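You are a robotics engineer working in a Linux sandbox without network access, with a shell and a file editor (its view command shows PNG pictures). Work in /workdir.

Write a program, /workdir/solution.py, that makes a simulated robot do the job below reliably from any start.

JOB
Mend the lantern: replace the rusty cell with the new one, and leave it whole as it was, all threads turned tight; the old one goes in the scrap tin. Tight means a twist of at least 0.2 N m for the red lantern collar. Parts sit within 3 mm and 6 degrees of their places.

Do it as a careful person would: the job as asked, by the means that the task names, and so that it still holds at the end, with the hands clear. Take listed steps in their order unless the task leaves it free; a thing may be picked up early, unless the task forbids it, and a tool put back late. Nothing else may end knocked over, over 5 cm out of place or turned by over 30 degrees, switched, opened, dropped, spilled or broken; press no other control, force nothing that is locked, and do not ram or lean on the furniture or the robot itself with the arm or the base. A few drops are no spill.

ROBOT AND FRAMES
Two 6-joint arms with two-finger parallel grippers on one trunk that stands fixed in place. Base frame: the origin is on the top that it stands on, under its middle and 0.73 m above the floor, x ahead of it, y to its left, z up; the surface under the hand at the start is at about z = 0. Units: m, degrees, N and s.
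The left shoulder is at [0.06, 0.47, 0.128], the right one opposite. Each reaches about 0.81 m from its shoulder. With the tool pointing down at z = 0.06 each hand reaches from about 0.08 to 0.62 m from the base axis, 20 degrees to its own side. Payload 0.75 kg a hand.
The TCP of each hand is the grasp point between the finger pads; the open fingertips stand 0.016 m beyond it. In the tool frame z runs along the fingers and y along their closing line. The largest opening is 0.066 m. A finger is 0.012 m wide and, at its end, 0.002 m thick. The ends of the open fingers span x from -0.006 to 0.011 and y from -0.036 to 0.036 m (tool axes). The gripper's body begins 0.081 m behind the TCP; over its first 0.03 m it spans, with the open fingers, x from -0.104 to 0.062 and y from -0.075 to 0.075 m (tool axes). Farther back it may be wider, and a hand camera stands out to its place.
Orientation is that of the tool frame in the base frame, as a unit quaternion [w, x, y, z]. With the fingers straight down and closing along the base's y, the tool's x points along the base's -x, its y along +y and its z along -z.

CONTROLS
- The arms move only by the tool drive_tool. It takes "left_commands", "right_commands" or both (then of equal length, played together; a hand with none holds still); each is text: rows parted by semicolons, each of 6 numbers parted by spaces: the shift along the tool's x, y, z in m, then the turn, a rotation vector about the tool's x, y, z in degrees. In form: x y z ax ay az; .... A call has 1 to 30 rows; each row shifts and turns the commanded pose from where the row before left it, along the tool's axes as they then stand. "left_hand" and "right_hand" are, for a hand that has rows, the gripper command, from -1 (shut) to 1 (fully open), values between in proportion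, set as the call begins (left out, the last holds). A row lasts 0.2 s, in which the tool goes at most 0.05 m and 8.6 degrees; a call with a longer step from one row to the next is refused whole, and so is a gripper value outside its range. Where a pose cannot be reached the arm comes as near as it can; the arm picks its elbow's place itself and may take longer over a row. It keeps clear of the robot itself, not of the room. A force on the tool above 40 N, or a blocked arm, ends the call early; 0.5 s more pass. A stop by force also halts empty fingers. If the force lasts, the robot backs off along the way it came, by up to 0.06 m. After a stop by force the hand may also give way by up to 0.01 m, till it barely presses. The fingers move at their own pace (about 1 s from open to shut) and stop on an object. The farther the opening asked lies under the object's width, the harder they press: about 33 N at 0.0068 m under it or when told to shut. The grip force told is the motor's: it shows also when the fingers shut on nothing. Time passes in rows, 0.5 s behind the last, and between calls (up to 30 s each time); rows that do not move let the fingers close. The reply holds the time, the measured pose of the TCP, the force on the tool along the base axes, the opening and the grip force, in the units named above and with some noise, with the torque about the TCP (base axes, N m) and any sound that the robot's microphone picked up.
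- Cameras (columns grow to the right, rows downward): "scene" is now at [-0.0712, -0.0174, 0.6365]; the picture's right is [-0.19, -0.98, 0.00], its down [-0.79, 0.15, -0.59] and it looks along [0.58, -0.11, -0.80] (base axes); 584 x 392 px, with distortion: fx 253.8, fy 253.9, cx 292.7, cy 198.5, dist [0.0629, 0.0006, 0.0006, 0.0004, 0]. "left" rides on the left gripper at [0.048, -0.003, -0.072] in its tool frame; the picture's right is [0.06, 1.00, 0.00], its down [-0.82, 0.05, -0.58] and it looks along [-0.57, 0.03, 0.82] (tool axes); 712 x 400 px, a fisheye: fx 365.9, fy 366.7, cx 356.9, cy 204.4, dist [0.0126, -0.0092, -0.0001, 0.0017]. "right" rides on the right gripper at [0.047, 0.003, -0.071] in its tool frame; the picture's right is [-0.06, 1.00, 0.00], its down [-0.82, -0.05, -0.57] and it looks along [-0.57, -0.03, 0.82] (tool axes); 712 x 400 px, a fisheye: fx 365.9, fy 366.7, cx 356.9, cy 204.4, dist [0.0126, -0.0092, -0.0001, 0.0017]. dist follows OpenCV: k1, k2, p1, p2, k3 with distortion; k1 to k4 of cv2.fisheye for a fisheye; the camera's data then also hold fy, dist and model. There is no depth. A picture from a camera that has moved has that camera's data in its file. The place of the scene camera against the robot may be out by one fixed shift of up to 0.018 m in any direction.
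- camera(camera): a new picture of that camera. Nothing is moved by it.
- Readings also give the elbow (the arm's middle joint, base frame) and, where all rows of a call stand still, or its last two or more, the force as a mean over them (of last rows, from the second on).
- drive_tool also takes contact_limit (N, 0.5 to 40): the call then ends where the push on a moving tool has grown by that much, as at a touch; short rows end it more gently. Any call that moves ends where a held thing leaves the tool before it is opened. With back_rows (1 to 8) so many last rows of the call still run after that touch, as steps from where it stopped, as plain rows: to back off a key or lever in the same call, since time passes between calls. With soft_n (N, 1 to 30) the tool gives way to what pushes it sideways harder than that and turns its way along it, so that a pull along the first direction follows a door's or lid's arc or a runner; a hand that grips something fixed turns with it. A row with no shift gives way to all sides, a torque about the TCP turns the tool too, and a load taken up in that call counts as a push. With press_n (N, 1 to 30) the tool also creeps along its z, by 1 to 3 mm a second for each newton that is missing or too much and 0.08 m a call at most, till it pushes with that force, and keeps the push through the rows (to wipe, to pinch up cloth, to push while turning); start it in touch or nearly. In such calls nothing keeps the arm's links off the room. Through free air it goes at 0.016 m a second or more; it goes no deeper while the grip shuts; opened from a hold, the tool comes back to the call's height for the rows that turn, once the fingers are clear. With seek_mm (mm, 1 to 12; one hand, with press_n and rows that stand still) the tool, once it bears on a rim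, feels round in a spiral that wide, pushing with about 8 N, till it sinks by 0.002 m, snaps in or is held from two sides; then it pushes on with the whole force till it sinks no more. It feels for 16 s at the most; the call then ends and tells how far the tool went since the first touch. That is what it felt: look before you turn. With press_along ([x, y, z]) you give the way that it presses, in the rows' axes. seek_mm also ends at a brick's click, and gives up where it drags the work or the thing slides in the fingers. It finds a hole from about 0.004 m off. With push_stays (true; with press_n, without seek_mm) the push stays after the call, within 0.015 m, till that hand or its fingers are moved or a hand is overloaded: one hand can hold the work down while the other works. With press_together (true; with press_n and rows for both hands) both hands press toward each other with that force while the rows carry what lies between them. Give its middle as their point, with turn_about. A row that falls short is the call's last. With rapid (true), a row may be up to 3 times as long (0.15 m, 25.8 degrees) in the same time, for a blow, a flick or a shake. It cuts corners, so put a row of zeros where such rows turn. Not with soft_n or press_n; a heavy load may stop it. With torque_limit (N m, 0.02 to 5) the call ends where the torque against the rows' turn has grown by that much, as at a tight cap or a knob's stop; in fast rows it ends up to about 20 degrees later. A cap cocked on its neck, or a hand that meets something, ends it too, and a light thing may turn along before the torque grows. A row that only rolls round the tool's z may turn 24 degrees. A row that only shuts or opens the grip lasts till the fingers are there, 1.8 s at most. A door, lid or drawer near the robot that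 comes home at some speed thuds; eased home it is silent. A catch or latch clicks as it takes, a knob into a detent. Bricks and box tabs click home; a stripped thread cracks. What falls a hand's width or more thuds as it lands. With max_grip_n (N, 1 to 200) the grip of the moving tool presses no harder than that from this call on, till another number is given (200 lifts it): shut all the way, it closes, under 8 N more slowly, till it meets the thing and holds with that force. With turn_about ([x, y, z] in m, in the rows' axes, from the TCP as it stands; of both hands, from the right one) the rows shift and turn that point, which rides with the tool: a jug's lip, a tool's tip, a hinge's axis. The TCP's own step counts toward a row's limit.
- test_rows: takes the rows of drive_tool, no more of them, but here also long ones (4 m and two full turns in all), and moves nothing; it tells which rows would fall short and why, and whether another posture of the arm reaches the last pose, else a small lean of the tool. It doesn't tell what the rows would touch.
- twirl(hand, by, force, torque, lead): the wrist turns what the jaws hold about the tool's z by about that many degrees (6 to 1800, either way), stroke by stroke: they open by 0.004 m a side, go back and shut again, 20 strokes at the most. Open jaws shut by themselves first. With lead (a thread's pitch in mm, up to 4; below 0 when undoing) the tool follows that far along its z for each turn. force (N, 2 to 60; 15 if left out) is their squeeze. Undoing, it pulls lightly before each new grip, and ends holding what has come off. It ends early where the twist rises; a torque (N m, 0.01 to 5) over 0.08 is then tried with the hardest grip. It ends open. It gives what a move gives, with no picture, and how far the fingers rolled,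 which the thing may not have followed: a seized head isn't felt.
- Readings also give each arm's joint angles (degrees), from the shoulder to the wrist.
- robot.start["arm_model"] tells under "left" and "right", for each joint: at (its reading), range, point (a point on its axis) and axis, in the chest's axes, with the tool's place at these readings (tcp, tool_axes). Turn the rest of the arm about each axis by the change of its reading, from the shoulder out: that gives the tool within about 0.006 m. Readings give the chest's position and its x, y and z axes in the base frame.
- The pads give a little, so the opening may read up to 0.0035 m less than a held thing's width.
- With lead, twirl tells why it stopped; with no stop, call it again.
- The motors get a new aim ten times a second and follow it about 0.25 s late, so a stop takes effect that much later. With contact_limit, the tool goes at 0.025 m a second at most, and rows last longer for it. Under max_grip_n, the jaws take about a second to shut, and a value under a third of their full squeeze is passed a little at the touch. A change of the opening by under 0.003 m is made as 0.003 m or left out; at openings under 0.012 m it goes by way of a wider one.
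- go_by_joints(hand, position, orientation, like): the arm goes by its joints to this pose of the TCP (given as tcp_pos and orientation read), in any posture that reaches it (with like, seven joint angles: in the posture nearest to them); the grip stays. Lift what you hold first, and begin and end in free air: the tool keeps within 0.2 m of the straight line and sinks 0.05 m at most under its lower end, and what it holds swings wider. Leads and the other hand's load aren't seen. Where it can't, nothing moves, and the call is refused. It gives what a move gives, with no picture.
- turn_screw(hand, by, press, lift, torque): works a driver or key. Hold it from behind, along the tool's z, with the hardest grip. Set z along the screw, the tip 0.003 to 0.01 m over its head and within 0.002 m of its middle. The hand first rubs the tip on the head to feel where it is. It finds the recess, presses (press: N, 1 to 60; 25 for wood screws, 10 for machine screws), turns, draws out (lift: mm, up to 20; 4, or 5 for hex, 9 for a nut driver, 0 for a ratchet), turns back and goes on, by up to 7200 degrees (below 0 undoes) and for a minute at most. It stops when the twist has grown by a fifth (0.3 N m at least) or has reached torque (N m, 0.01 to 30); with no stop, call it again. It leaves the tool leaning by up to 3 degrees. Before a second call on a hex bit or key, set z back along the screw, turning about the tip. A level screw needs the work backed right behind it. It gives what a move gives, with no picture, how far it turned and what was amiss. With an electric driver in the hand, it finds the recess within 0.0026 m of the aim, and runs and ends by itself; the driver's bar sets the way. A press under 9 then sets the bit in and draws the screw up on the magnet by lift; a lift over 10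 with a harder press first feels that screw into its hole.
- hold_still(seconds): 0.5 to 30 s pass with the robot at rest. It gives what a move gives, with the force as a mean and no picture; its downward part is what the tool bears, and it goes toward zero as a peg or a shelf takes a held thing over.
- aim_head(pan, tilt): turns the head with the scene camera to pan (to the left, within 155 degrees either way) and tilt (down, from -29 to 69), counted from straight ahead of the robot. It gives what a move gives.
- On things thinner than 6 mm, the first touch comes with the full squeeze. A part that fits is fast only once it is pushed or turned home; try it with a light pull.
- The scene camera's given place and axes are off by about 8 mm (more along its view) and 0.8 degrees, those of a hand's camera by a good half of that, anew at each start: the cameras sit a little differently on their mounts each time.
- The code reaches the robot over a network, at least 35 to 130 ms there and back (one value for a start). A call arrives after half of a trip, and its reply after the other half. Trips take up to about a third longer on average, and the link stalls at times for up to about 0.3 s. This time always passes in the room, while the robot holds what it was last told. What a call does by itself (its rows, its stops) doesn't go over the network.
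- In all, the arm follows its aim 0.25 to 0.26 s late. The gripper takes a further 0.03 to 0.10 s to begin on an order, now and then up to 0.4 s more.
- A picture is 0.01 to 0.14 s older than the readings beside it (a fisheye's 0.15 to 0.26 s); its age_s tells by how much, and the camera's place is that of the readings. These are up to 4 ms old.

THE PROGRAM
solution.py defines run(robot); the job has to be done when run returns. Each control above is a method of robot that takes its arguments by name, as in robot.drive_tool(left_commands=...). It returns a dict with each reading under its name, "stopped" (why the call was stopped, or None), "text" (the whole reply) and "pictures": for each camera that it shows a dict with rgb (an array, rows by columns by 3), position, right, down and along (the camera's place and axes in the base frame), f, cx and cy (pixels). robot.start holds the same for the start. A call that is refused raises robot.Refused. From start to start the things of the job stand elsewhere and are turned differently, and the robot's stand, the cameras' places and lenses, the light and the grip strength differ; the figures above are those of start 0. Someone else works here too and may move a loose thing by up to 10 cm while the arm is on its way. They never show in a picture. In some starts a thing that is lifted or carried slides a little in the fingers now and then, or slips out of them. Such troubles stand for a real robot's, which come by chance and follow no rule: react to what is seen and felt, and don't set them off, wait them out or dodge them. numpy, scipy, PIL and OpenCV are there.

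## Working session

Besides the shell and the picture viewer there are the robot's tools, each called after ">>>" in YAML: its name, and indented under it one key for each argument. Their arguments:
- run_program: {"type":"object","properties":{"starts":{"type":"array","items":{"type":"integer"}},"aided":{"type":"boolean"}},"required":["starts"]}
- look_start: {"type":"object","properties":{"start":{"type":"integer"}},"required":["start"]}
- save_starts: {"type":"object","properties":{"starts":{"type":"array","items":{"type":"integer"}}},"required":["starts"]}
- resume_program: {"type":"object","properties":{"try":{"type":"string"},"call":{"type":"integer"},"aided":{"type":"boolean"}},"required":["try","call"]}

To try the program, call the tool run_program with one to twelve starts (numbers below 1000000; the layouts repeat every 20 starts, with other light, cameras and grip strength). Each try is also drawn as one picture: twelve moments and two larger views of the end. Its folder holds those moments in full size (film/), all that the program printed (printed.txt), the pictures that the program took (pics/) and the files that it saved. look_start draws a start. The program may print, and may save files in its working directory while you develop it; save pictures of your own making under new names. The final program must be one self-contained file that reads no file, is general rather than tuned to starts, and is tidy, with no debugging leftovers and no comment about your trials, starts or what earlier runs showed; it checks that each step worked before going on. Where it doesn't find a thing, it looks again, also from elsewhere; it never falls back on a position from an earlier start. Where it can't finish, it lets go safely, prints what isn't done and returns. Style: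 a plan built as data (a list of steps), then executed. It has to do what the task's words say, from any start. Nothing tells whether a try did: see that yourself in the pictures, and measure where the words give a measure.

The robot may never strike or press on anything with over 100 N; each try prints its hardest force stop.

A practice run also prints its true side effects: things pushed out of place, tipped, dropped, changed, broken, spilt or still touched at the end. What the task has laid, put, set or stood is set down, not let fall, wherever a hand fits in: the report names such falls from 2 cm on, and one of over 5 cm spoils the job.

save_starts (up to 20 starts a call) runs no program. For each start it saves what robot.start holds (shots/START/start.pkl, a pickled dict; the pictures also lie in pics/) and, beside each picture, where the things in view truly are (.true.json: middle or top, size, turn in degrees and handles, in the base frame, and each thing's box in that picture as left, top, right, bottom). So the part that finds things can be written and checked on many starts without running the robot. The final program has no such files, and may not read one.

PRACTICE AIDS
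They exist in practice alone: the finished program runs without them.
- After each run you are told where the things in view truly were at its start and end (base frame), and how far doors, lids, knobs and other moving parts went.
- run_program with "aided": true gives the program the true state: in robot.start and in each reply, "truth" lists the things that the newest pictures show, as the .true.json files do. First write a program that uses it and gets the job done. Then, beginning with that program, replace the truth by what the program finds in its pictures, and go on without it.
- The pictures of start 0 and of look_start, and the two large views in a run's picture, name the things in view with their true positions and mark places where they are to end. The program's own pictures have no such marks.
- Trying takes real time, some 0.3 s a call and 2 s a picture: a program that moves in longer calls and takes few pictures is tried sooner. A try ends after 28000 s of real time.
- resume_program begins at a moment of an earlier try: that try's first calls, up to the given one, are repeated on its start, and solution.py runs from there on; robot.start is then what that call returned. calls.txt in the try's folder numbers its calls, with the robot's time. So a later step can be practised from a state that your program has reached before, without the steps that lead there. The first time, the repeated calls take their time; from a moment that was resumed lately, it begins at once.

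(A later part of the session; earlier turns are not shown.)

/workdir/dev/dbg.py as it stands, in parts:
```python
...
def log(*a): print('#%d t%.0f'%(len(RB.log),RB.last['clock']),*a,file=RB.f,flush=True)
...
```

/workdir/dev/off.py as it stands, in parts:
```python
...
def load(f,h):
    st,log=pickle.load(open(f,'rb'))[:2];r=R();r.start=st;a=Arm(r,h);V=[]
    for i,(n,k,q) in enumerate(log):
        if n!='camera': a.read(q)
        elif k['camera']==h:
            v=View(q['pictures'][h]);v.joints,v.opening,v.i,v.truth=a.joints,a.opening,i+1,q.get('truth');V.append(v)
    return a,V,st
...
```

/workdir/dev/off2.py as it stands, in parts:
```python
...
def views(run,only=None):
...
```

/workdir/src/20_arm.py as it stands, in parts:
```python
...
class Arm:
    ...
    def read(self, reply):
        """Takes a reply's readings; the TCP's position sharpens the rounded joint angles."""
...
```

>>> run_program:
  starts: [20,21,22,24,25,26,27,28,29,30,31,36]
  aided: true

```text
start 20: the program ran to its end; ended at 965 s after 717 calls; force stops 0; side effects: none; picture: runs/018_start20/film.png
truly, at the start (base frame, m): cell middle [0.319, 0.05, 0.035], turned 66.0 degrees; white light head middle [0.33, 0.16, 0.085], turned -90.0 degrees; silver reflector middle [0.33, 0.16, 0.09], turned -90.0 degrees; clear lantern globe middle [0.33, 0.16, 0.092], turned -90.0 degrees; red lantern collar middle [0.33, 0.16, 0.059], turned -90.0 degrees; scrap tin top [0.348, -0.083, 0.004], turned -166.0 degrees; scrap tin middle [0.348, -0.083, 0.02], turned -166.0 degrees; red lantern foot middle [0.329, 0.16, 0.028], turned -90.0 degrees; leaflet middle [0.554, 0.165, 0.133], turned -88.0 degrees; porcelain fuse cover middle [0.38, -0.36, 0.016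], turned -86.0 degrees; red cartridge fuse middle [0.275, -0.368, 0.011], turned -86.0 degrees; brown switch dome middle [0.49, -0.335, 0.013], turned -90.0 degrees
truly, at the end (base frame, m): white light head middle [0.33, 0.16, 0.085], turned -87.0 degrees; silver reflector middle [0.33, 0.161, 0.09], turned -89.0 degrees; clear lantern globe middle [0.33, 0.16, 0.092], turned -88.0 degrees; red lantern collar middle [0.331, 0.16, 0.059], turned 77.0 degrees; rusty cell middle [0.349, -0.082, 0.039], turned -144.0 degrees; scrap tin top [0.349, -0.083, 0.004], turned -166.0 degrees; blue cartridge fuse middle [0.275, -0.434, 0.011], turned -87.0 degrees; porcelain fuse cover middle [0.38, -0.43, 0.016], turned -88.0 degrees; red cartridge fuse middle [0.275, -0.368, 0.011], turned -86.0 degrees; yellow cartridge fuse middle [0.275, -0.5, 0.011], turned -95.0 degrees; porcelain fuse cover middle [0.38, -0.36, 0.016], turned -86.0 degrees; porcelain fuse cover middle [0.38, -0.5, 0.016], turned -93.0 degrees; porcelain tumbler switch middle [0.49, -0.42, 0.02], turned -90.0 degrees; brown switch dome middle [0.49, -0.335, 0.013], turned -90.0 degrees; porcelain tumbler switch middle [0.49, -0.5, 0.02], turned -90.0 degrees; red lantern foot middle [0.33, 0.16, 0.028], turned -91.0 degrees
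The lantern is mended.

start 21: the program ran to its end; ended at 432 s after 311 calls; force stops 0; side effects: none; picture: runs/018_start21/film.png
truly, at the start (base frame, m): cell middle [0.332, -0.04, 0.035], turned 100.0 degrees; white light head middle [0.33, 0.11, 0.085], turned -90.0 degrees; silver reflector middle [0.33, 0.11, 0.09], turned -90.0 degrees; clear lantern globe middle [0.33, 0.11, 0.092], turned -90.0 degrees; red lantern collar middle [0.33, 0.11, 0.059], turned -90.0 degrees; scrap tin top [0.265, -0.185, 0.004], turned -78.0 degrees; red lantern foot middle [0.329, 0.11, 0.028], turned -90.0 degrees; scrap tin middle [0.265, -0.185, 0.02], turned -78.0 degrees; leaflet middle [0.591, 0.196, 0.133], turned -74.0 degrees; porcelain fuse cover middle [0.38, -0.41, 0.016], turned -86.0 degrees; brown switch dome middle [0.49, -0.385, 0.013], turned -90.0 degrees; red cartridge fuse middle [0.275, -0.418, 0.011], turned -86.0 degrees
truly, at the end (base frame, m): cell middle [0.332, -0.04, 0.035], turned 100.0 degrees; white light head middle [0.189, 0.172, 0.019], turned -173.0 degrees; silver reflector middle [0.196, 0.167, 0.019], turned 50.0 degrees; clear lantern globe middle [0.196, -0.016, 0.033], turned -110.0 degrees; red lantern collar middle [0.253, 0.264, 0.021], turned 100.0 degrees; rusty cell middle [0.33, 0.111, 0.043], turned -90.0 degrees; scrap tin top [0.265, -0.185, 0.004], turned -78.0 degrees; leaflet middle [0.591, 0.196, 0.133], turned -74.0 degrees; porcelain fuse cover middle [0.38, -0.41, 0.016], turned -86.0 degrees; red cartridge fuse middle [0.275, -0.418, 0.011], turned -86.0 degrees; porcelain fuse cover middle [0.38, -0.48, 0.016], turned -88.0 degrees; blue cartridge fuse middle [0.275,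 -0.484, 0.011], turned -87.0 degrees; red lantern foot middle [0.328, 0.111, 0.028], turned -90.0 degrees; porcelain fuse cover middle [0.38, -0.55, 0.016], turned -93.0 degrees; yellow cartridge fuse middle [0.275, -0.55, 0.011], turned -95.0 degrees; brown switch dome middle [0.49, -0.385, 0.013], turned -90.0 degrees
Stopped: the head is not to be found. Not done: take the light head with its reflector off; put the rusty cell in the scrap tin; put the new cell in; put the light head back; put the globe back; put the collar back; screw the collar tight; take the hands away

start 22: the program ran to its end; ended at 973 s after 741 calls; force stops 0; side effects: none; picture: runs/018_start22/film.png
truly, at the start (base frame, m): cell middle [0.247, 0.079, 0.035], turned 69.0 degrees; white light head middle [0.28, 0.16, 0.085], turned -90.0 degrees; silver reflector middle [0.28, 0.16, 0.09], turned -90.0 degrees; clear lantern globe middle [0.28, 0.16, 0.092], turned -90.0 degrees; red lantern collar middle [0.28, 0.16, 0.059], turned -90.0 degrees; scrap tin top [0.302, -0.131, 0.004], turned -88.0 degrees; scrap tin middle [0.302, -0.131, 0.02], turned -88.0 degrees; red lantern foot middle [0.279, 0.16, 0.028], turned -90.0 degrees; leaflet middle [0.581, 0.147, 0.133], turned -99.0 degrees; porcelain fuse cover middle [0.33, -0.36, 0.016], turned -86.0 degrees; brown switch dome middle [0.44, -0.335, 0.013], turned -90.0 degrees; red cartridge fuse middle [0.225, -0.368, 0.011], turned -86.0 degrees
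truly, at the end (base frame, m): white light head middle [0.28, 0.159, 0.085], turned -69.0 degrees; silver reflector middle [0.279, 0.159, 0.09], turned -69.0 degrees; clear lantern globe middle [0.279, 0.16, 0.092], turned -91.0 degrees; red lantern collar middle [0.28, 0.16, 0.059], turned 77.0 degrees; rusty cell middle [0.301, -0.13, 0.039], turned -137.0 degrees; scrap tin top [0.302, -0.131, 0.004], turned -88.0 degrees; porcelain fuse cover middle [0.33, -0.43, 0.016], turned -88.0 degrees; porcelain fuse cover middle [0.33, -0.36, 0.016], turned -86.0 degrees; porcelain fuse cover middle [0.33, -0.5, 0.016], turned -93.0 degrees; blue cartridge fuse middle [0.225, -0.434, 0.011], turned -87.0 degrees; red cartridge fuse middle [0.225, -0.368, 0.011], turned -86.0 degrees; yellow cartridge fuse middle [0.225, -0.5, 0.011], turned -95.0 degrees; porcelain tumbler switch middle [0.44, -0.42, 0.02], turned -90.0 degrees; brown switch dome middle [0.44, -0.335, 0.013], turned -90.0 degrees; porcelain tumbler switch middle [0.44, -0.5, 0.02], turned -90.0 degrees; red lantern foot middle [0.279, 0.16, 0.028], turned -91.0 degrees
The lantern is mended.

start 24: the program ran to its end; ended at 1033 s after 747 calls; force stops 0; side effects: none; picture: runs/018_start24/film.png
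truly, at the start (base frame, m): cell middle [0.233, -0.017, 0.035], turned 73.0 degrees; white light head middle [0.33, 0.11, 0.085], turned -90.0 degrees; silver reflector middle [0.33, 0.11, 0.09], turned -90.0 degrees; clear lantern globe middle [0.33, 0.11, 0.092], turned -90.0 degrees; red lantern collar middle [0.33, 0.11, 0.059], turned -90.0 degrees; scrap tin top [0.381, -0.082, 0.004], turned -75.0 degrees; scrap tin middle [0.381, -0.082, 0.02], turned -75.0 degrees; red lantern foot middle [0.329, 0.11, 0.028], turned -90.0 degrees; leaflet middle [0.605, 0.216, 0.133], turned -100.0 degrees; porcelain fuse cover middle [0.38, -0.41, 0.016], turned -86.0 degrees; brown switch dome middle [0.49, -0.385, 0.013], turned -90.0 degrees; red cartridge fuse middle [0.275, -0.418, 0.011], turned -86.0 degrees
truly, at the end (base frame, m): white light head middle [0.33, 0.11, 0.085], turned -90.0 degrees; silver reflector middle [0.329, 0.109, 0.09], turned -92.0 degrees; clear lantern globe middle [0.33, 0.11, 0.092], turned -81.0 degrees; red lantern collar middle [0.33, 0.11, 0.059], turned -98.0 degrees; rusty cell middle [0.381, -0.079, 0.039], turned -143.0 degrees; scrap tin top [0.381, -0.082, 0.004], turned -75.0 degrees; red cartridge fuse middle [0.275, -0.418, 0.011], turned -86.0 degrees; porcelain fuse cover middle [0.38, -0.41, 0.016], turned -86.0 degrees; blue cartridge fuse middle [0.275, -0.484, 0.011], turned -87.0 degrees; porcelain fuse cover middle [0.38, -0.48, 0.016], turned -88.0 degrees; yellow cartridge fuse middle [0.275, -0.55, 0.011], turned -95.0 degrees; porcelain fuse cover middle [0.38, -0.55, 0.016], turned -93.0 degrees; brown switch dome middle [0.49, -0.385, 0.013], turned -90.0 degrees; porcelain tumbler switch middle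 [0.49, -0.47, 0.02], turned -90.0 degrees; porcelain tumbler switch middle [0.49, -0.55, 0.02], turned -90.0 degrees; red lantern foot middle [0.329, 0.11, 0.028], turned -91.0 degrees
The lantern is mended.

start 25: the program ran to its end; ended at 1004 s after 743 calls; force stops 0; side effects: none; picture: runs/018_start25/film.png
truly, at the start (base frame, m): cell middle [0.387, 0.027, 0.035], turned -180.0 degrees; white light head middle [0.33, 0.16, 0.085], turned -90.0 degrees; silver reflector middle [0.33, 0.16, 0.09], turned -90.0 degrees; clear lantern globe middle [0.33, 0.16, 0.092], turned -90.0 degrees; red lantern collar middle [0.33, 0.16, 0.059], turned -90.0 degrees; scrap tin top [0.287, -0.127, 0.004], turned -169.0 degrees; scrap tin middle [0.287, -0.127, 0.02], turned -169.0 degrees; red lantern foot middle [0.329, 0.16, 0.028], turned -90.0 degrees; leaflet middle [0.569, 0.11, 0.133], turned -95.0 degrees; porcelain fuse cover middle [0.38, -0.36, 0.016], turned -86.0 degrees; brown switch dome middle [0.49, -0.335, 0.013], turned -90.0 degrees; red cartridge fuse middle [0.275, -0.368, 0.011], turned -86.0 degrees; porcelain fuse cover middle [0.38, -0.43, 0.016], turned -88.0 degrees
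truly, at the end (base frame, m): white light head middle [0.33, 0.159, 0.085], turned -90.0 degrees; silver reflector middle [0.329, 0.159, 0.09], turned -91.0 degrees; clear lantern globe middle [0.33, 0.16, 0.092], turned -89.0 degrees; red lantern collar middle [0.33, 0.16, 0.059], turned -102.0 degrees; rusty cell middle [0.287, -0.127, 0.039], turned -108.0 degrees; scrap tin top [0.287, -0.127, 0.004], turned -169.0 degrees; blue cartridge fuse middle [0.275, -0.434, 0.011], turned -87.0 degrees; porcelain fuse cover middle [0.38, -0.43, 0.016], turned -88.0 degrees; red cartridge fuse middle [0.275, -0.368, 0.011], turned -86.0 degrees; porcelain fuse cover middle [0.38, -0.36, 0.016], turned -86.0 degrees; yellow cartridge fuse middle [0.275, -0.5, 0.011], turned -95.0 degrees; porcelain fuse cover middle [0.38, -0.5, 0.016], turned -93.0 degrees; porcelain tumbler switch middle [0.49, -0.42, 0.02], turned -90.0 degrees; brown switch dome middle [0.49, -0.335, 0.013], turned -90.0 degrees; porcelain tumbler switch middle [0.49, -0.5, 0.02], turned -90.0 degrees; red lantern foot middle [0.33, 0.16, 0.028], turned -91.0 degrees
The lantern is mended.

start 26: the program ran to its end; ended at 981 s after 697 calls; force stops 0; side effects: none; picture: runs/018_start26/film.png
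truly, at the start (base frame, m): cell middle [0.366, -0.09, 0.035], turned 52.0 degrees; white light head middle [0.28, 0.11, 0.085], turned -90.0 degrees; silver reflector middle [0.28, 0.11, 0.09], turned -90.0 degrees; clear lantern globe middle [0.28, 0.11, 0.092], turned -90.0 degrees; red lantern collar middle [0.28, 0.11, 0.059], turned -90.0 degrees; scrap tin top [0.162, -0.064, 0.004], turned 26.0 degrees; scrap tin middle [0.162, -0.064, 0.02], turned 26.0 degrees; red lantern foot middle [0.279, 0.11, 0.028], turned -90.0 degrees; leaflet middle [0.547, 0.2, 0.133], turned -94.0 degrees; brown switch dome middle [0.44, -0.385, 0.013], turned -90.0 degrees; porcelain fuse cover middle [0.33, -0.41, 0.016], turned -86.0 degrees; red cartridge fuse middle [0.225, -0.418, 0.011], turned -86.0 degrees; porcelain fuse cover middle [0.33, -0.48, 0.016], turned -88.0 degrees
truly, at the end (base frame, m): white light head middle [0.281, 0.11, 0.085], turned -94.0 degrees; silver reflector middle [0.28, 0.111, 0.09], turned -96.0 degrees; clear lantern globe middle [0.28, 0.11, 0.092], turned -96.0 degrees; red lantern collar middle [0.28, 0.11, 0.059], turned 77.0 degrees; rusty cell middle [0.16, -0.062, 0.039], turned -111.0 degrees; scrap tin top [0.162, -0.064, 0.004], turned 26.0 degrees; porcelain fuse cover middle [0.33, -0.41, 0.016], turned -86.0 degrees; porcelain fuse cover middle [0.33, -0.48, 0.016], turned -88.0 degrees; red cartridge fuse middle [0.225, -0.418, 0.011], turned -86.0 degrees; blue cartridge fuse middle [0.225, -0.484, 0.011], turned -87.0 degrees; porcelain fuse cover middle [0.33, -0.55, 0.016], turned -93.0 degrees; yellow cartridge fuse middle [0.225, -0.55, 0.011], turned -95.0 degrees; brown switch dome middle [0.44, -0.385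, 0.013], turned -90.0 degrees; porcelain tumbler switch middle [0.44, -0.47, 0.02], turned -90.0 degrees; porcelain tumbler switch middle [0.44, -0.55, 0.02], turned -90.0 degrees; leaflet middle [0.547, 0.2, 0.133], turned -94.0 degrees
The lantern is mended.

start 27: the program ran to its end; ended at 418 s after 325 calls; force stops 0; side effects: none; picture: runs/018_start27/film.png
truly, at the start (base frame, m): cell middle [0.356, -0.037, 0.035], turned -126.0 degrees; white light head middle [0.28, 0.06, 0.085], turned -90.0 degrees; silver reflector middle [0.28, 0.06, 0.09], turned -90.0 degrees; clear lantern globe middle [0.28, 0.06, 0.092], turned -90.0 degrees; red lantern collar middle [0.28, 0.06, 0.059], turned -90.0 degrees; scrap tin top [0.264, -0.196, 0.004], turned -122.0 degrees; red lantern foot middle [0.279, 0.06, 0.028], turned -90.0 degrees; scrap tin middle [0.264, -0.196, 0.02], turned -122.0 degrees; leaflet middle [0.588, 0.105, 0.133], turned -95.0 degrees; brown switch dome middle [0.44, -0.435, 0.013], turned -90.0 degrees; porcelain fuse cover middle [0.33, -0.46, 0.016], turned -86.0 degrees; red cartridge fuse middle [0.225, -0.468, 0.011], turned -86.0 degrees; porcelain fuse cover middle [0.33, -0.53, 0.016], turned -88.0 degrees
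truly, at the end (base frame, m): cell middle [0.356, -0.037, 0.035], turned -126.0 degrees; white light head middle [0.151, 0.176, 0.029], turned -102.0 degrees; silver reflector middle [0.151, 0.176, 0.034], turned -102.0 degrees; clear lantern globe middle [0.151, 0.176, 0.036], turned -102.0 degrees; red lantern collar middle [0.253, 0.235, 0.021], turned 91.0 degrees; rusty cell middle [0.28, 0.061, 0.043], turned -90.0 degrees; scrap tin top [0.264, -0.196, 0.004], turned -122.0 degrees; porcelain fuse cover middle [0.33, -0.46, 0.016], turned -86.0 degrees; red cartridge fuse middle [0.225, -0.468, 0.011], turned -86.0 degrees; porcelain fuse cover middle [0.33, -0.53, 0.016], turned -88.0 degrees; blue cartridge fuse middle [0.225, -0.534, 0.011], turned -87.0 degrees; brown switch dome middle [0.44, -0.435, 0.013], turned -90.0 degrees; porcelain fuse cover middle [0.33, -0.6, 0.016], turned -93.0 degrees; porcelain tumbler switch middle [0.44, -0.52, 0.02], turned -90.0 degrees; yellow cartridge fuse middle [0.225, -0.6, 0.011], turned -95.0 degrees; porcelain tumbler switch middle [0.44, -0.6, 0.02], turned -90.0 degrees
Stopped: the head could not be moved to its place. Not done: take the light head with its reflector off; put the rusty cell in the scrap tin; put the new cell in; put the light head back; put the globe back; put the collar back; screw the collar tight; take the hands away

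start 28: the program ran to its end; ended at 999 s after 755 calls; force stops 0; side effects: none; picture: runs/018_start28/film.png
truly, at the start (base frame, m): cell middle [0.246, -0.037, 0.035], turned 122.0 degrees; white light head middle [0.33, 0.01, 0.085], turned -90.0 degrees; silver reflector middle [0.33, 0.01, 0.09], turned -90.0 degrees; clear lantern globe middle [0.33, 0.01, 0.092], turned -90.0 degrees; red lantern collar middle [0.33, 0.01, 0.059], turned -90.0 degrees; scrap tin top [0.292, -0.229, 0.004], turned -176.0 degrees; red lantern foot middle [0.329, 0.01, 0.028], turned -90.0 degrees; scrap tin middle [0.292, -0.229, 0.02], turned -176.0 degrees; leaflet middle [0.59, -0.006, 0.133], turned -70.0 degrees; porcelain fuse cover middle [0.38, -0.51, 0.016], turned -86.0 degrees; red cartridge fuse middle [0.275, -0.518, 0.011], turned -86.0 degrees; brown switch dome middle [0.49, -0.485, 0.013], turned -90.0 degrees
truly, at the end (base frame, m): white light head middle [0.33, 0.01, 0.085], turned -91.0 degrees; silver reflector middle [0.33, 0.01, 0.09], turned -91.0 degrees; clear lantern globe middle [0.33, 0.01, 0.092], turned -91.0 degrees; red lantern collar middle [0.33, 0.01, 0.059], turned 90.0 degrees; rusty cell middle [0.292, -0.229, 0.039], turned -130.0 degrees; scrap tin top [0.292, -0.229, 0.004], turned -176.0 degrees; red cartridge fuse middle [0.275, -0.518, 0.011], turned -86.0 degrees; porcelain fuse cover middle [0.38, -0.51, 0.016], turned -86.0 degrees; blue cartridge fuse middle [0.275, -0.584, 0.011], turned -87.0 degrees; porcelain fuse cover middle [0.38, -0.58, 0.016], turned -88.0 degrees; scrap tin middle [0.292, -0.229, 0.02], turned -176.0 degrees; brown switch dome middle [0.49, -0.485, 0.013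], turned -90.0 degrees; yellow cartridge fuse middle [0.275, -0.65, 0.011], turned -95.0 degrees; porcelain fuse cover middle [0.38, -0.65, 0.016], turned -93.0 degrees; porcelain tumbler switch middle [0.49, -0.57, 0.02], turned -90.0 degrees; porcelain tumbler switch middle [0.49, -0.65, 0.02], turned -90.0 degrees
The lantern is mended.

start 29: the program ran to its end; ended at 969 s after 728 calls; force stops 0; side effects: none; picture: runs/018_start29/film.png
truly, at the start (base frame, m): cell middle [0.367, 0.014, 0.035], turned -47.0 degrees; white light head middle [0.33, 0.16, 0.085], turned -90.0 degrees; silver reflector middle [0.33, 0.16, 0.09], turned -90.0 degrees; clear lantern globe middle [0.33, 0.16, 0.092], turned -90.0 degrees; red lantern collar middle [0.33, 0.16, 0.059], turned -90.0 degrees; scrap tin top [0.265, -0.137, 0.004], turned -82.0 degrees; scrap tin middle [0.265, -0.137, 0.02], turned -82.0 degrees; leaflet middle [0.564, 0.222, 0.133], turned -84.0 degrees; red lantern foot middle [0.329, 0.16, 0.028], turned -90.0 degrees; porcelain fuse cover middle [0.38, -0.36, 0.016], turned -86.0 degrees; red cartridge fuse middle [0.275, -0.368, 0.011], turned -86.0 degrees; brown switch dome middle [0.49, -0.335, 0.013], turned -90.0 degrees
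truly, at the end (base frame, m): white light head middle [0.33, 0.159, 0.085], turned -89.0 degrees; silver reflector middle [0.33, 0.159, 0.09], turned -89.0 degrees; clear lantern globe middle [0.33, 0.159, 0.092], turned -89.0 degrees; red lantern collar middle [0.33, 0.16, 0.059], turned 80.0 degrees; rusty cell middle [0.265, -0.137, 0.039], turned -109.0 degrees; scrap tin top [0.265, -0.137, 0.004], turned -82.0 degrees; blue cartridge fuse middle [0.275, -0.434, 0.011], turned -87.0 degrees; porcelain fuse cover middle [0.38, -0.43, 0.016], turned -88.0 degrees; red cartridge fuse middle [0.275, -0.368, 0.011], turned -86.0 degrees; porcelain fuse cover middle [0.38, -0.36, 0.016], turned -86.0 degrees; yellow cartridge fuse middle [0.275, -0.5, 0.011], turned -95.0 degrees; porcelain fuse cover middle [0.38, -0.5, 0.016], turned -93.0 degrees; porcelain tumbler switch middle [0.49, -0.42, 0.02], turned -90.0 degrees; brown switch dome middle [0.49, -0.335, 0.013], turned -90.0 degrees; porcelain tumbler switch middle [0.49, -0.5, 0.02], turned -90.0 degrees; red lantern foot middle [0.33, 0.16, 0.028], turned -91.0 degrees
The lantern is mended.

start 30: the program ran to its end; ended at 843 s after 617 calls; force stops 0; side effects: none; picture: runs/018_start30/film.png
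truly, at the start (base frame, m): cell middle [0.324, 0.018, 0.035], turned 131.0 degrees; white light head middle [0.28, 0.16, 0.085], turned -90.0 degrees; silver reflector middle [0.28, 0.16, 0.09], turned -90.0 degrees; clear lantern globe middle [0.28, 0.16, 0.092], turned -90.0 degrees; red lantern collar middle [0.28, 0.16, 0.059], turned -90.0 degrees; scrap tin top [0.136, 0.002, 0.004], turned 17.0 degrees; scrap tin middle [0.136, 0.002, 0.02], turned 17.0 degrees; red lantern foot middle [0.279, 0.16, 0.028], turned -90.0 degrees; leaflet middle [0.559, 0.06, 0.133], turned -99.0 degrees; porcelain fuse cover middle [0.33, -0.36, 0.016], turned -86.0 degrees; brown switch dome middle [0.44, -0.335, 0.013], turned -90.0 degrees; red cartridge fuse middle [0.225, -0.368, 0.011], turned -86.0 degrees
truly, at the end (base frame, m): white light head middle [0.28, 0.16, 0.085], turned -91.0 degrees; silver reflector middle [0.28, 0.159, 0.09], turned -90.0 degrees; clear lantern globe middle [0.28, 0.159, 0.092], turned -133.0 degrees; red lantern collar middle [0.28, 0.16, 0.059], turned 61.0 degrees; rusty cell middle [0.136, 0.004, 0.039], turned -114.0 degrees; scrap tin top [0.136, 0.002, 0.004], turned 17.0 degrees; porcelain fuse cover middle [0.33, -0.43, 0.016], turned -88.0 degrees; porcelain fuse cover middle [0.33, -0.36, 0.016], turned -86.0 degrees; porcelain fuse cover middle [0.33, -0.5, 0.016], turned -93.0 degrees; blue cartridge fuse middle [0.225, -0.434, 0.011], turned -87.0 degrees; red cartridge fuse middle [0.225, -0.368, 0.011], turned -86.0 degrees; yellow cartridge fuse middle [0.225, -0.5, 0.011], turned -95.0 degrees; porcelain tumbler switch middle [0.44, -0.42, 0.02], turned -90.0 degrees; porcelain tumbler switch middle [0.44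, -0.5, 0.02], turned -90.0 degrees; brown switch dome middle [0.44, -0.335, 0.013], turned -90.0 degrees; red lantern foot middle [0.279, 0.16, 0.028], turned -91.0 degrees
The lantern is mended.

start 31: the program ran to its end; ended at 959 s after 726 calls; force stops 0; side effects: none; picture: runs/018_start31/film.png
truly, at the start (base frame, m): cell middle [0.209, -0.103, 0.035], turned -154.0 degrees; white light head middle [0.33, 0.06, 0.085], turned -90.0 degrees; silver reflector middle [0.33, 0.06, 0.09], turned -90.0 degrees; clear lantern globe middle [0.33, 0.06, 0.092], turned -90.0 degrees; red lantern collar middle [0.33, 0.06, 0.059], turned -90.0 degrees; scrap tin top [0.316, -0.158, 0.004], turned 120.0 degrees; scrap tin middle [0.316, -0.158, 0.02], turned 120.0 degrees; red lantern foot middle [0.329, 0.06, 0.028], turned -90.0 degrees; leaflet middle [0.573, 0.103, 0.133], turned -90.0 degrees; porcelain fuse cover middle [0.38, -0.46, 0.016], turned -86.0 degrees; brown switch dome middle [0.49, -0.435, 0.013], turned -90.0 degrees; red cartridge fuse middle [0.275, -0.468, 0.011], turned -86.0 degrees
truly, at the end (base frame, m): white light head middle [0.33, 0.059, 0.085], turned -91.0 degrees; silver reflector middle [0.33, 0.059, 0.09], turned -91.0 degrees; clear lantern globe middle [0.33, 0.06, 0.092], turned -92.0 degrees; red lantern collar middle [0.33, 0.06, 0.059], turned -109.0 degrees; rusty cell middle [0.315, -0.156, 0.039], turned -148.0 degrees; scrap tin top [0.316, -0.158, 0.004], turned 120.0 degrees; red cartridge fuse middle [0.275, -0.468, 0.011], turned -86.0 degrees; porcelain fuse cover middle [0.38, -0.46, 0.016], turned -86.0 degrees; blue cartridge fuse middle [0.275, -0.534, 0.011], turned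 -87.0 degrees; porcelain fuse cover middle [0.38, -0.53, 0.016], turned -88.0 degrees; yellow cartridge fuse middle [0.275, -0.6, 0.011], turned -95.0 degrees; porcelain fuse cover middle [0.38, -0.6, 0.016], turned -93.0 degrees; brown switch dome middle [0.49, -0.435, 0.013], turned -90.0 degrees; porcelain tumbler switch middle [0.49, -0.52, 0.02], turned -90.0 degrees; porcelain tumbler switch middle [0.49, -0.6, 0.02], turned -90.0 degrees; scrap tin middle [0.316, -0.158, 0.02], turned 120.0 degrees
The lantern is mended.

start 36: the program ran to its end; ended at 951 s after 711 calls; force stops 0; side effects: none; picture: runs/018_start36/film.png
truly, at the start (base frame, m): cell middle [0.297, -0.149, 0.035], turned 158.0 degrees; white light head middle [0.33, 0.01, 0.085], turned -90.0 degrees; silver reflector middle [0.33, 0.01, 0.09], turned -90.0 degrees; clear lantern globe middle [0.33, 0.01, 0.092], turned -90.0 degrees; red lantern collar middle [0.33, 0.01, 0.059], turned -90.0 degrees; scrap tin top [0.408, -0.215, 0.004], turned -105.0 degrees; scrap tin middle [0.408, -0.215, 0.02], turned -105.0 degrees; red lantern foot middle [0.329, 0.01, 0.028], turned -90.0 degrees; leaflet middle [0.586, 0.118, 0.133], turned -79.0 degrees; porcelain fuse cover middle [0.38, -0.51, 0.016], turned -86.0 degrees; brown switch dome middle [0.49, -0.485, 0.013], turned -90.0 degrees; red cartridge fuse middle [0.275, -0.518, 0.011], turned -86.0 degrees
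truly, at the end (base frame, m): white light head middle [0.33, 0.01, 0.085], turned -92.0 degrees; silver reflector middle [0.33, 0.01, 0.09], turned -92.0 degrees; clear lantern globe middle [0.33, 0.009, 0.092], turned -91.0 degrees; red lantern collar middle [0.33, 0.01, 0.059], turned 66.0 degrees; rusty cell middle [0.408, -0.216, 0.039], turned -138.0 degrees; scrap tin top [0.408, -0.215, 0.004], turned -105.0 degrees; red cartridge fuse middle [0.275, -0.518, 0.011], turned -86.0 degrees; porcelain fuse cover middle [0.38, -0.51, 0.016], turned -86.0 degrees; blue cartridge fuse middle [0.275, -0.584, 0.011], turned -87.0 degrees; porcelain fuse cover middle [0.38, -0.58, 0.016], turned -88.0 degrees; brown switch dome middle [0.49, -0.485, 0.013], turned -90.0 degrees; yellow cartridge fuse middle [0.275, -0.65, 0.011], turned -95.0 degrees; porcelain fuse cover middle [0.38, -0.65, 0.016], turned -93.0 degrees; scrap tin middle [0.408, -0.215, 0.02], turned -105.0 degrees; porcelain tumbler switch middle [0.49, -0.57, 0.02], turned -90.0 degrees; porcelain tumbler switch middle [0.49, -0.65, 0.02], turned -90.0 degrees
The lantern is mended.
```

```bash
cd /workdir; for r in 21 27; do echo == $r; awk '/STEP take the globe off/{f=1} f' runs/018_start$r/notes.txt | cut -c1-330 | head -48; done; grep -h "MISHAP\|\[drive\|\[hold" runs/018_*/notes.txt | cut -d' ' -f3- | cut -c1-160| sort | uniq -c
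```

```text
== 21
#186 t261 STEP take the globe off
#186 t261 transfer globe left lean 0.0 direct True [190. -20.   0.]
#190 t267 refine globe [325.6 105.5  59. ] [-0.3  1.9  0. ] 0.76
#204 t287 lower False 130.0(-0.6,-0.6)F0.8 124.2(0.4,-0.8)F0.3 122.5(-0.3,0.5)F2.1 117.6(0.6,-0.2)F0.8 116.0(0.2,0.1)F1.5 114.3(-0.3,0.4)F2.4 110.7(-0.0,0.5)F2.2 108.1(0.0,0.7)F1.9 106.6(0.0,0.5)F2.2 105.5(-0.0,0.6)F1.8 maxF 2.4
#205 t289 closed globe 0.0437 22.1 [325.4 105.  104.2]
#209 t295           TRUE refl 328 112 90 y-92 t0 | globe 330 111 162 y-90 t1
#209 t295 in hand globe w 0.0437 at [325.2 105.5 129.2] change [-0.2 -0.1  0.1] tilt [ 0.8 -0.9] 0.62 [ 0.7 -0.7] 0.66
#215 t302           TRUE globe 196 -15 49 y-110 t0
#215 t302 in hand globe w 0.0437 at [190.2 -19.4  16.8] change [ 0.1 -0.  -0.2] tilt [-0.  -0.1] 0.77 [-0.  -0.1] 0.78
#226 t318 lower True 61.3(0.1,-0.8)F-0.4 59.7(0.1,-0.8)F-0.1 59.7(0.0,0.0)F0.2 58.5(-0.1,0.6)F0.5 56.3(0.2,-0.1)F0.8 54.6(0.5,-0.3)F0.3 54.6(0.5,-0.3)F0.5 53.4(0.2,0.9)F1.8 50.5(0.5,0.7)F1.8 46.8(0.5,0.3)F1.2 46.3(0.1,0.3)F4.8 maxF 1.8
#227 t319 put globe True [-0.1 -0.7  1.1] tilt [-0.   0.5]
#231 t324           TRUE globe 196 -16 33 y-110 t0
#231 t324 refine globe [189.8 -20.8   0. ] [-0.1 -0.2  0. ] 0.82
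#231 t324 STEP take the light head with its reflector off
#231 t324 transfer head left lean 0.0 direct True [170. 180.   0.]
#237 t332 refine head [324.8 105.4  56. ] [-1.1  1.8  0. ] 0.79
#248 t348 lower False 103.7(0.6,-0.7)F2.2 100.6(0.2,-0.3)F2.1 97.2(0.0,-0.1)F2.3 94.0(-0.7,0.7)F2.0 90.9(-0.2,0.0)F2.2 88.4(-0.1,-0.3)F2.5 85.7(-0.1,-0.0)F2.1 82.5(-0.4,0.3)F1.8 79.8(-0.4,0.3)F1.9 79.0(-0.2,-0.2)F2.3 maxF 2.5
#249 t350 closed head 0.0378 22.1 [324.7 106.2  76.9]
#253 t354           TRUE head 328 112 121 y-91 t1 | refl 328 112 126 y-92 t1
#253 t354 in hand head w 0.0378 at [323.7 106.8  91.5] change [ 0.2 -0.2  0.4] tilt [ 0.4 -0.5] 0.57 [-1.2  1.6] 0.59
#254 t357    [drive_tool] stopped in row 5 (left hand): the held thing left the tool; the commanded pose is now the measured one ['stopped in row 5 (left hand): the held thing left the tool; the commanded pose is now the measured one']
#254 t357 MISHAP the left arm was stopped: stopped in row 5 (left hand): the held thing left the tool; the commanded pose is now the measured one
#256 t358           TRUE head 189 172 19 y-173 t101 | refl 196 167 19 y50 t90
#260 t363           TRUE old 330 111 43 y-90 t0
#267 t372 recognise head [197.1   1.1   0. ] 0.34 [0.12]
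#270 t376 recognise head [190.2 -38.9   0. ] 0.36 [0.17]
#273 t381 recognise head [205.4   3.3   0. ] 0.32 [0.23, 0.3]
#281 t393 recognise head [194.2 -29.4   0. ] 0.23 [0.12, 0.22, 0.22]
#285 t399 recognise head [449.9 284.8   0. ] 0.18 [0.09, 0.13, 0.14]
#288 t404 recognise head [ 226.2 -152.8    0. ] 0.32 [0.19, 0.19, 0.24]
#292 t408 recognise head [174.  181.8   0. ] 0.28 [0.14]
#300 t420 recognise head [194.3 -38.5   0. ] 0.24 [0.18, 0.19, 0.24]
#304 t424 recognise head [174.  182.3   0. ] 0.30 [0.15, 0.2]
#308 t429 recognise head [452.5 281.5   0. ] 0.25 [0.13, 0.13, 0.18]
#311 t432 recognise head [507.4 314.5   0. ] 0.21 [0.11, 0.13, 0.21]
== 27
#184 t249 STEP take the globe off
#184 t249 transfer globe left lean 0.0 direct True [150. 180.   0.]
#188 t256 refine globe [279.   64.1  59. ] [-1.1  1.3  0. ] 0.69
#202 t275 lower False 131.1(0.4,0.2)F1.1 127.4(0.6,-0.3)F1.5 124.6(0.3,0.5)F1.9 122.7(0.1,0.6)F1.9 117.6(0.8,-0.7)F1.1 115.8(0.6,-0.5)F1.0 112.8(-0.2,1.0)F1.5 110.6(-0.3,0.8)F2.0 108.7(-0.5,1.2)F2.1 105.9(-0.2,0.4)F2.0 maxF 2.0
#203 t277 closed globe 0.0441 23.8 [279.4  63.8 105.5]
#207 t282           TRUE head 279 64 156 y-90 t1 | refl 279 63 161 y-90 t1 | globe 279 63 162 y-90 t1 | old 280 61 43 y-90 t0
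#207 t282 in hand globe w 0.0441 at [278.2  66.5 129.8] change [ 0.  -0.   0.2] tilt [ 0.5 -1.2] 0.64 [ 0.8 -1.7] 0.74
#211 t288           TRUE head 152 178 44 y-101 t0 | refl 152 178 49 y-101 t0 | globe 152 178 50 y-101 t0
#211 t288 in hand globe w 0.0441 at [151.3 180.9  17.5] change [ 0.6  0.  -0.1] tilt [-0.  -0.5] 0.63 [-0.  -0.5] 0.74
#217 t297 lower True 61.4(-1.3,-0.2)F2.0 58.4(-0.9,0.6)F1.4 55.2(-0.9,0.4)F1.6 51.9(0.3,-0.7)F1.6 49.8(0.4,-0.3)F1.4 49.3(-0.0,1.5)F13.5 maxF 2.0
#218 t298 put globe True [ 0.1 -1.7  2.6] tilt [-0.1  0.1]
#222 t304           TRUE head 151 176 29 y-102 t0 | refl 151 176 34 y-102 t0 | globe 151 176 36 y-102 t0
#222 t304 refine globe [151.1 177.1   0. ] [ 1.  -1.3  0. ] 0.39
#222 t304 STEP take the light head with its reflector off
#222 t304 transfer head left lean 0.0 direct True [310. 340.   0.]
#226 t309 refine head [278.8  69.8  56. ] [-1.3  7.   0. ] 0.29
#226 t309 MISHAP the head is not where it was
#235 t318 transfer head left lean 0.0 direct True [310. 340.   0.]
#239 t323 refine head [278.6  70.3  56. ] [-1.5  7.5  0. ] 0.29
#239 t323 MISHAP the head is not where it was
#248 t332 transfer head left lean 0.0 direct True [310. 340.   0.]
#251 t337 refine head [278.   70.3  56. ] [-2.1  7.5  0. ] 0.31
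#251 t337 MISHAP the head is not where it was
#260 t346 transfer head left lean 0.0 direct True [310. 340.   0.]
#264 t351 refine head [278.5  70.2  56. ] [-1.6  7.4  0. ] 0.26
#264 t351 MISHAP the head is not where it was
#273 t360 transfer head left lean 0.0 direct True [310. 340.   0.]
#277 t366 refine head [278.5  70.1  56. ] [-1.6  7.3  0. ] 0.30
#277 t366 MISHAP the head is not where it was
#286 t375 transfer head left lean 0.0 direct True [310. 340.   0.]
#289 t380 refine head [278.6  70.2  56. ] [-1.4  7.4  0. ] 0.25
#289 t380 MISHAP the head is not where it was
#298 t389 transfer head left lean 0.0 direct True [310. 340.   0.]
#303 t395 refine head [278.8  69.9  56. ] [-1.3  7.1  0. ] 0.31
#303 t395 MISHAP the head is not where it was
#312 t404 transfer head left lean 0.0 direct True [310. 340.   0.]
#316 t409 refine head [278.9  70.1  56. ] [-1.2  7.3  0. ] 0.28
#316 t409 MISHAP the head is not where it was
      1    [drive_tool] stopped in row 5 (left hand): the held thing left the tool; the commanded pose is now the measured one ['stopped in row 5 (left hand): the held 
      8 MISHAP the head is not where it was
      1 MISHAP the left arm was stopped: stopped in row 5 (left hand): the held thing left the tool; the commanded pose is now the measured one
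```

```bash
cd /workdir; python - <<'E'
exec(open('dev/off2.py').read())
ims=[]
for run,calls in (('018_start21',[253,256,292,304]),('018_start27',[207,211,222,226])):
    for v in views(run,calls):
        ims.append(cv2.resize((255*(v.rgb/255)**.8).astype(np.uint8)[::-1,::-1,::-1][:,156:556],(450,450),interpolation=cv2.INTER_CUBIC))
cv2.imwrite('dev/m.png',np.vstack([np.hstack(ims[:4]),np.hstack(ims[4:])]))
st,lg,V=pickle.load(open('runs/018_start21/log.pkl','rb'))
for i in range(249,256): 
    n,k,r=lg[i];print(i+1,n,str(k)[:400],r.get('clock'),r.get('left_tcp_pos'),r.get('left_gripper_width'),r.get('left_gripper_force'))
print(lg[253][2]['text'])
E
grep -h "in hand" runs/018_*/notes.txt | awk '{print}' | sed 's/.*in hand //' | python -c "
import sys,re
for l in sys.stdin:
    m=re.search(r'change \[(.*?)\]',l);c=[float(x) for x in m.group(1).split()]
    if max(map(abs,c))>2: print(l.strip())
"
```

```text
250 drive_tool {'left_commands': '-0.00279 0.00047 -0.01097 -0.04894 -1.35798 -0.04243;0.00014 0.00023 -0.00502 -0.01073 0.00104 -0.03203;0.00014 0.00015 -0.00502 0.00186 0.00045 -0.01514;0.00014 0.00016 -0.00502 -0.00007 0.00055 -0.01860;0.00014 0.00017 -0.00502 -0.00154 0.00062 -0.02146;0.00014 0.00018 -0.00502 -0.00263 0.00068 -0.02383;0.00014 0.00019 -0.00502 -0.00342 0.00073 -0.02580'} 352.2 [0.3301, 0.1139, 0.104] 0.0378 22.5
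251 drive_tool {'left_commands': '-0.00000 -0.00004 -0.00000 0.00439 -0.00025 0.00679;0.00017 0.00020 -0.00470 -0.00750 0.00089 -0.03110;0.00017 0.00017 -0.00470 -0.00357 0.00068 -0.02585'} 353.4 [0.3301, 0.1136, 0.1127] 0.0378 22.2
252 hold_still {'seconds': 0.5} 354.5 [0.3302, 0.1134, 0.1132] 0.0378 23.0
253 camera {'camera': 'left'} None None None None
254 drive_tool {'left_commands': '0.00182 -0.00098 0.00300 0.02000 0.33521 0.22042;0.02398 -0.01462 0.00001 -0.01427 -0.18280 2.63926;0.02328 -0.01573 -0.00007 -0.00816 -0.19083 2.62030;0.02253 -0.01678 -0.00016 -0.00734 -0.19979 2.60480;0.02172 -0.01779 -0.00025 -0.00676 -0.21025 2.42083;0.02093 -0.01869 -0.00035 -0.00586 -0.22259 2.57794;0.02003 -0.01962 -0.00045 -0.00481 -0.23721 2.56589'} 356.7 [0.2499, 0.1502, 0.1186] 0.0 23.6
255 hold_still {'seconds': 0.5} 357.8 [0.2499, 0.1502, 0.1185] 0.0 25.4
256 camera {'camera': 'left'} None None None None
clock: 356.7
left_tcp_pos: [0.2499, 0.1502, 0.1186]
left_orientation: [0.006, 0.535, 0.845, 0.022]
left_force: [0.1, -0.5, -0.6]
left_moment: [0.07, 0.03, 0.0]
left_gripper_width: 0.0
left_gripper_force: 23.6
left_joint angles: [60.6, 6.3, 0.0, 103.5, -2.6, 70.9, -3.2]
left_elbow: [0.1051, 0.3901, 0.4197]
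right_tcp_pos: [0.3137, -0.4184, 0.2379]
right_orientation: [-0.026, 0.006, 1.0, 0.011]
right_force: [0.1, 0.4, 0.1]
right_moment: [0.0, -0.02, -0.02]
right_gripper_width: 0.0661
right_gripper_force: 0.1
right_joint angles: [10.1, -17.2, 0.0, 106.2, 1.8, 93.8, 10.7]
right_elbow: [0.029, -0.476, 0.4321]
left joints allow a turn about the tool's z of: [170.0, -170.0]
chest position: [-0.0002, 0.0, 0.128]
chest axes: [[1.0, 0.0, 0.0], [0.0, 1.0, 0.0], [0.0, 0.0, 1.0]]
head pan, tilt: [0.0, 58.0]
stopped in row 5 (left hand): the held thing left the tool; the commanded pose is now the measured one
globe w 0.0437 at [189.4 -19.   12.5] change [ 1.8 -0.   5.9] tilt [ 0.7 -2.6] 0.45 [ 0.7 -2.6] 0.79
head w 0.0377 at [276.5 162.   80.3] change [-1.   0.  11.6] tilt [ 0.2 -0.4] 0.46 [-1.6  2.2] 0.45
head w 0.0377 at [291.4  -2.2  14.5] change [-1.1 -0.1  3.5] tilt [-0.1  0.3] 0.45 [-0.8  1.7] 0.59
new cell w 0.0311 at [246.1  78.4  83.9] change [-2.2 -0.1  0.6] tilt [-0.6  1.5] 0.57 [-0.6  1.5] 0.68
new cell w 0.031 at [359.5  10.9  70.6] change [ 1.  -0.   5.1] tilt [ 1.2 -1.8] 0.72 [ 1.2 -1.8] 0.80
globe w 0.0434 at [251.8 -18.3   8. ] change [ 0.8 -0.  10.9] tilt [-0.6 -1.6] 0.61 [-0.6 -1.6] 0.89
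rusty cell w 0.0308 at [275.  160.1  72.3] change [-0.7 -0.  12.3] tilt [-0.2  0.2] 0.76 [-0.2  0.2] 0.82
```

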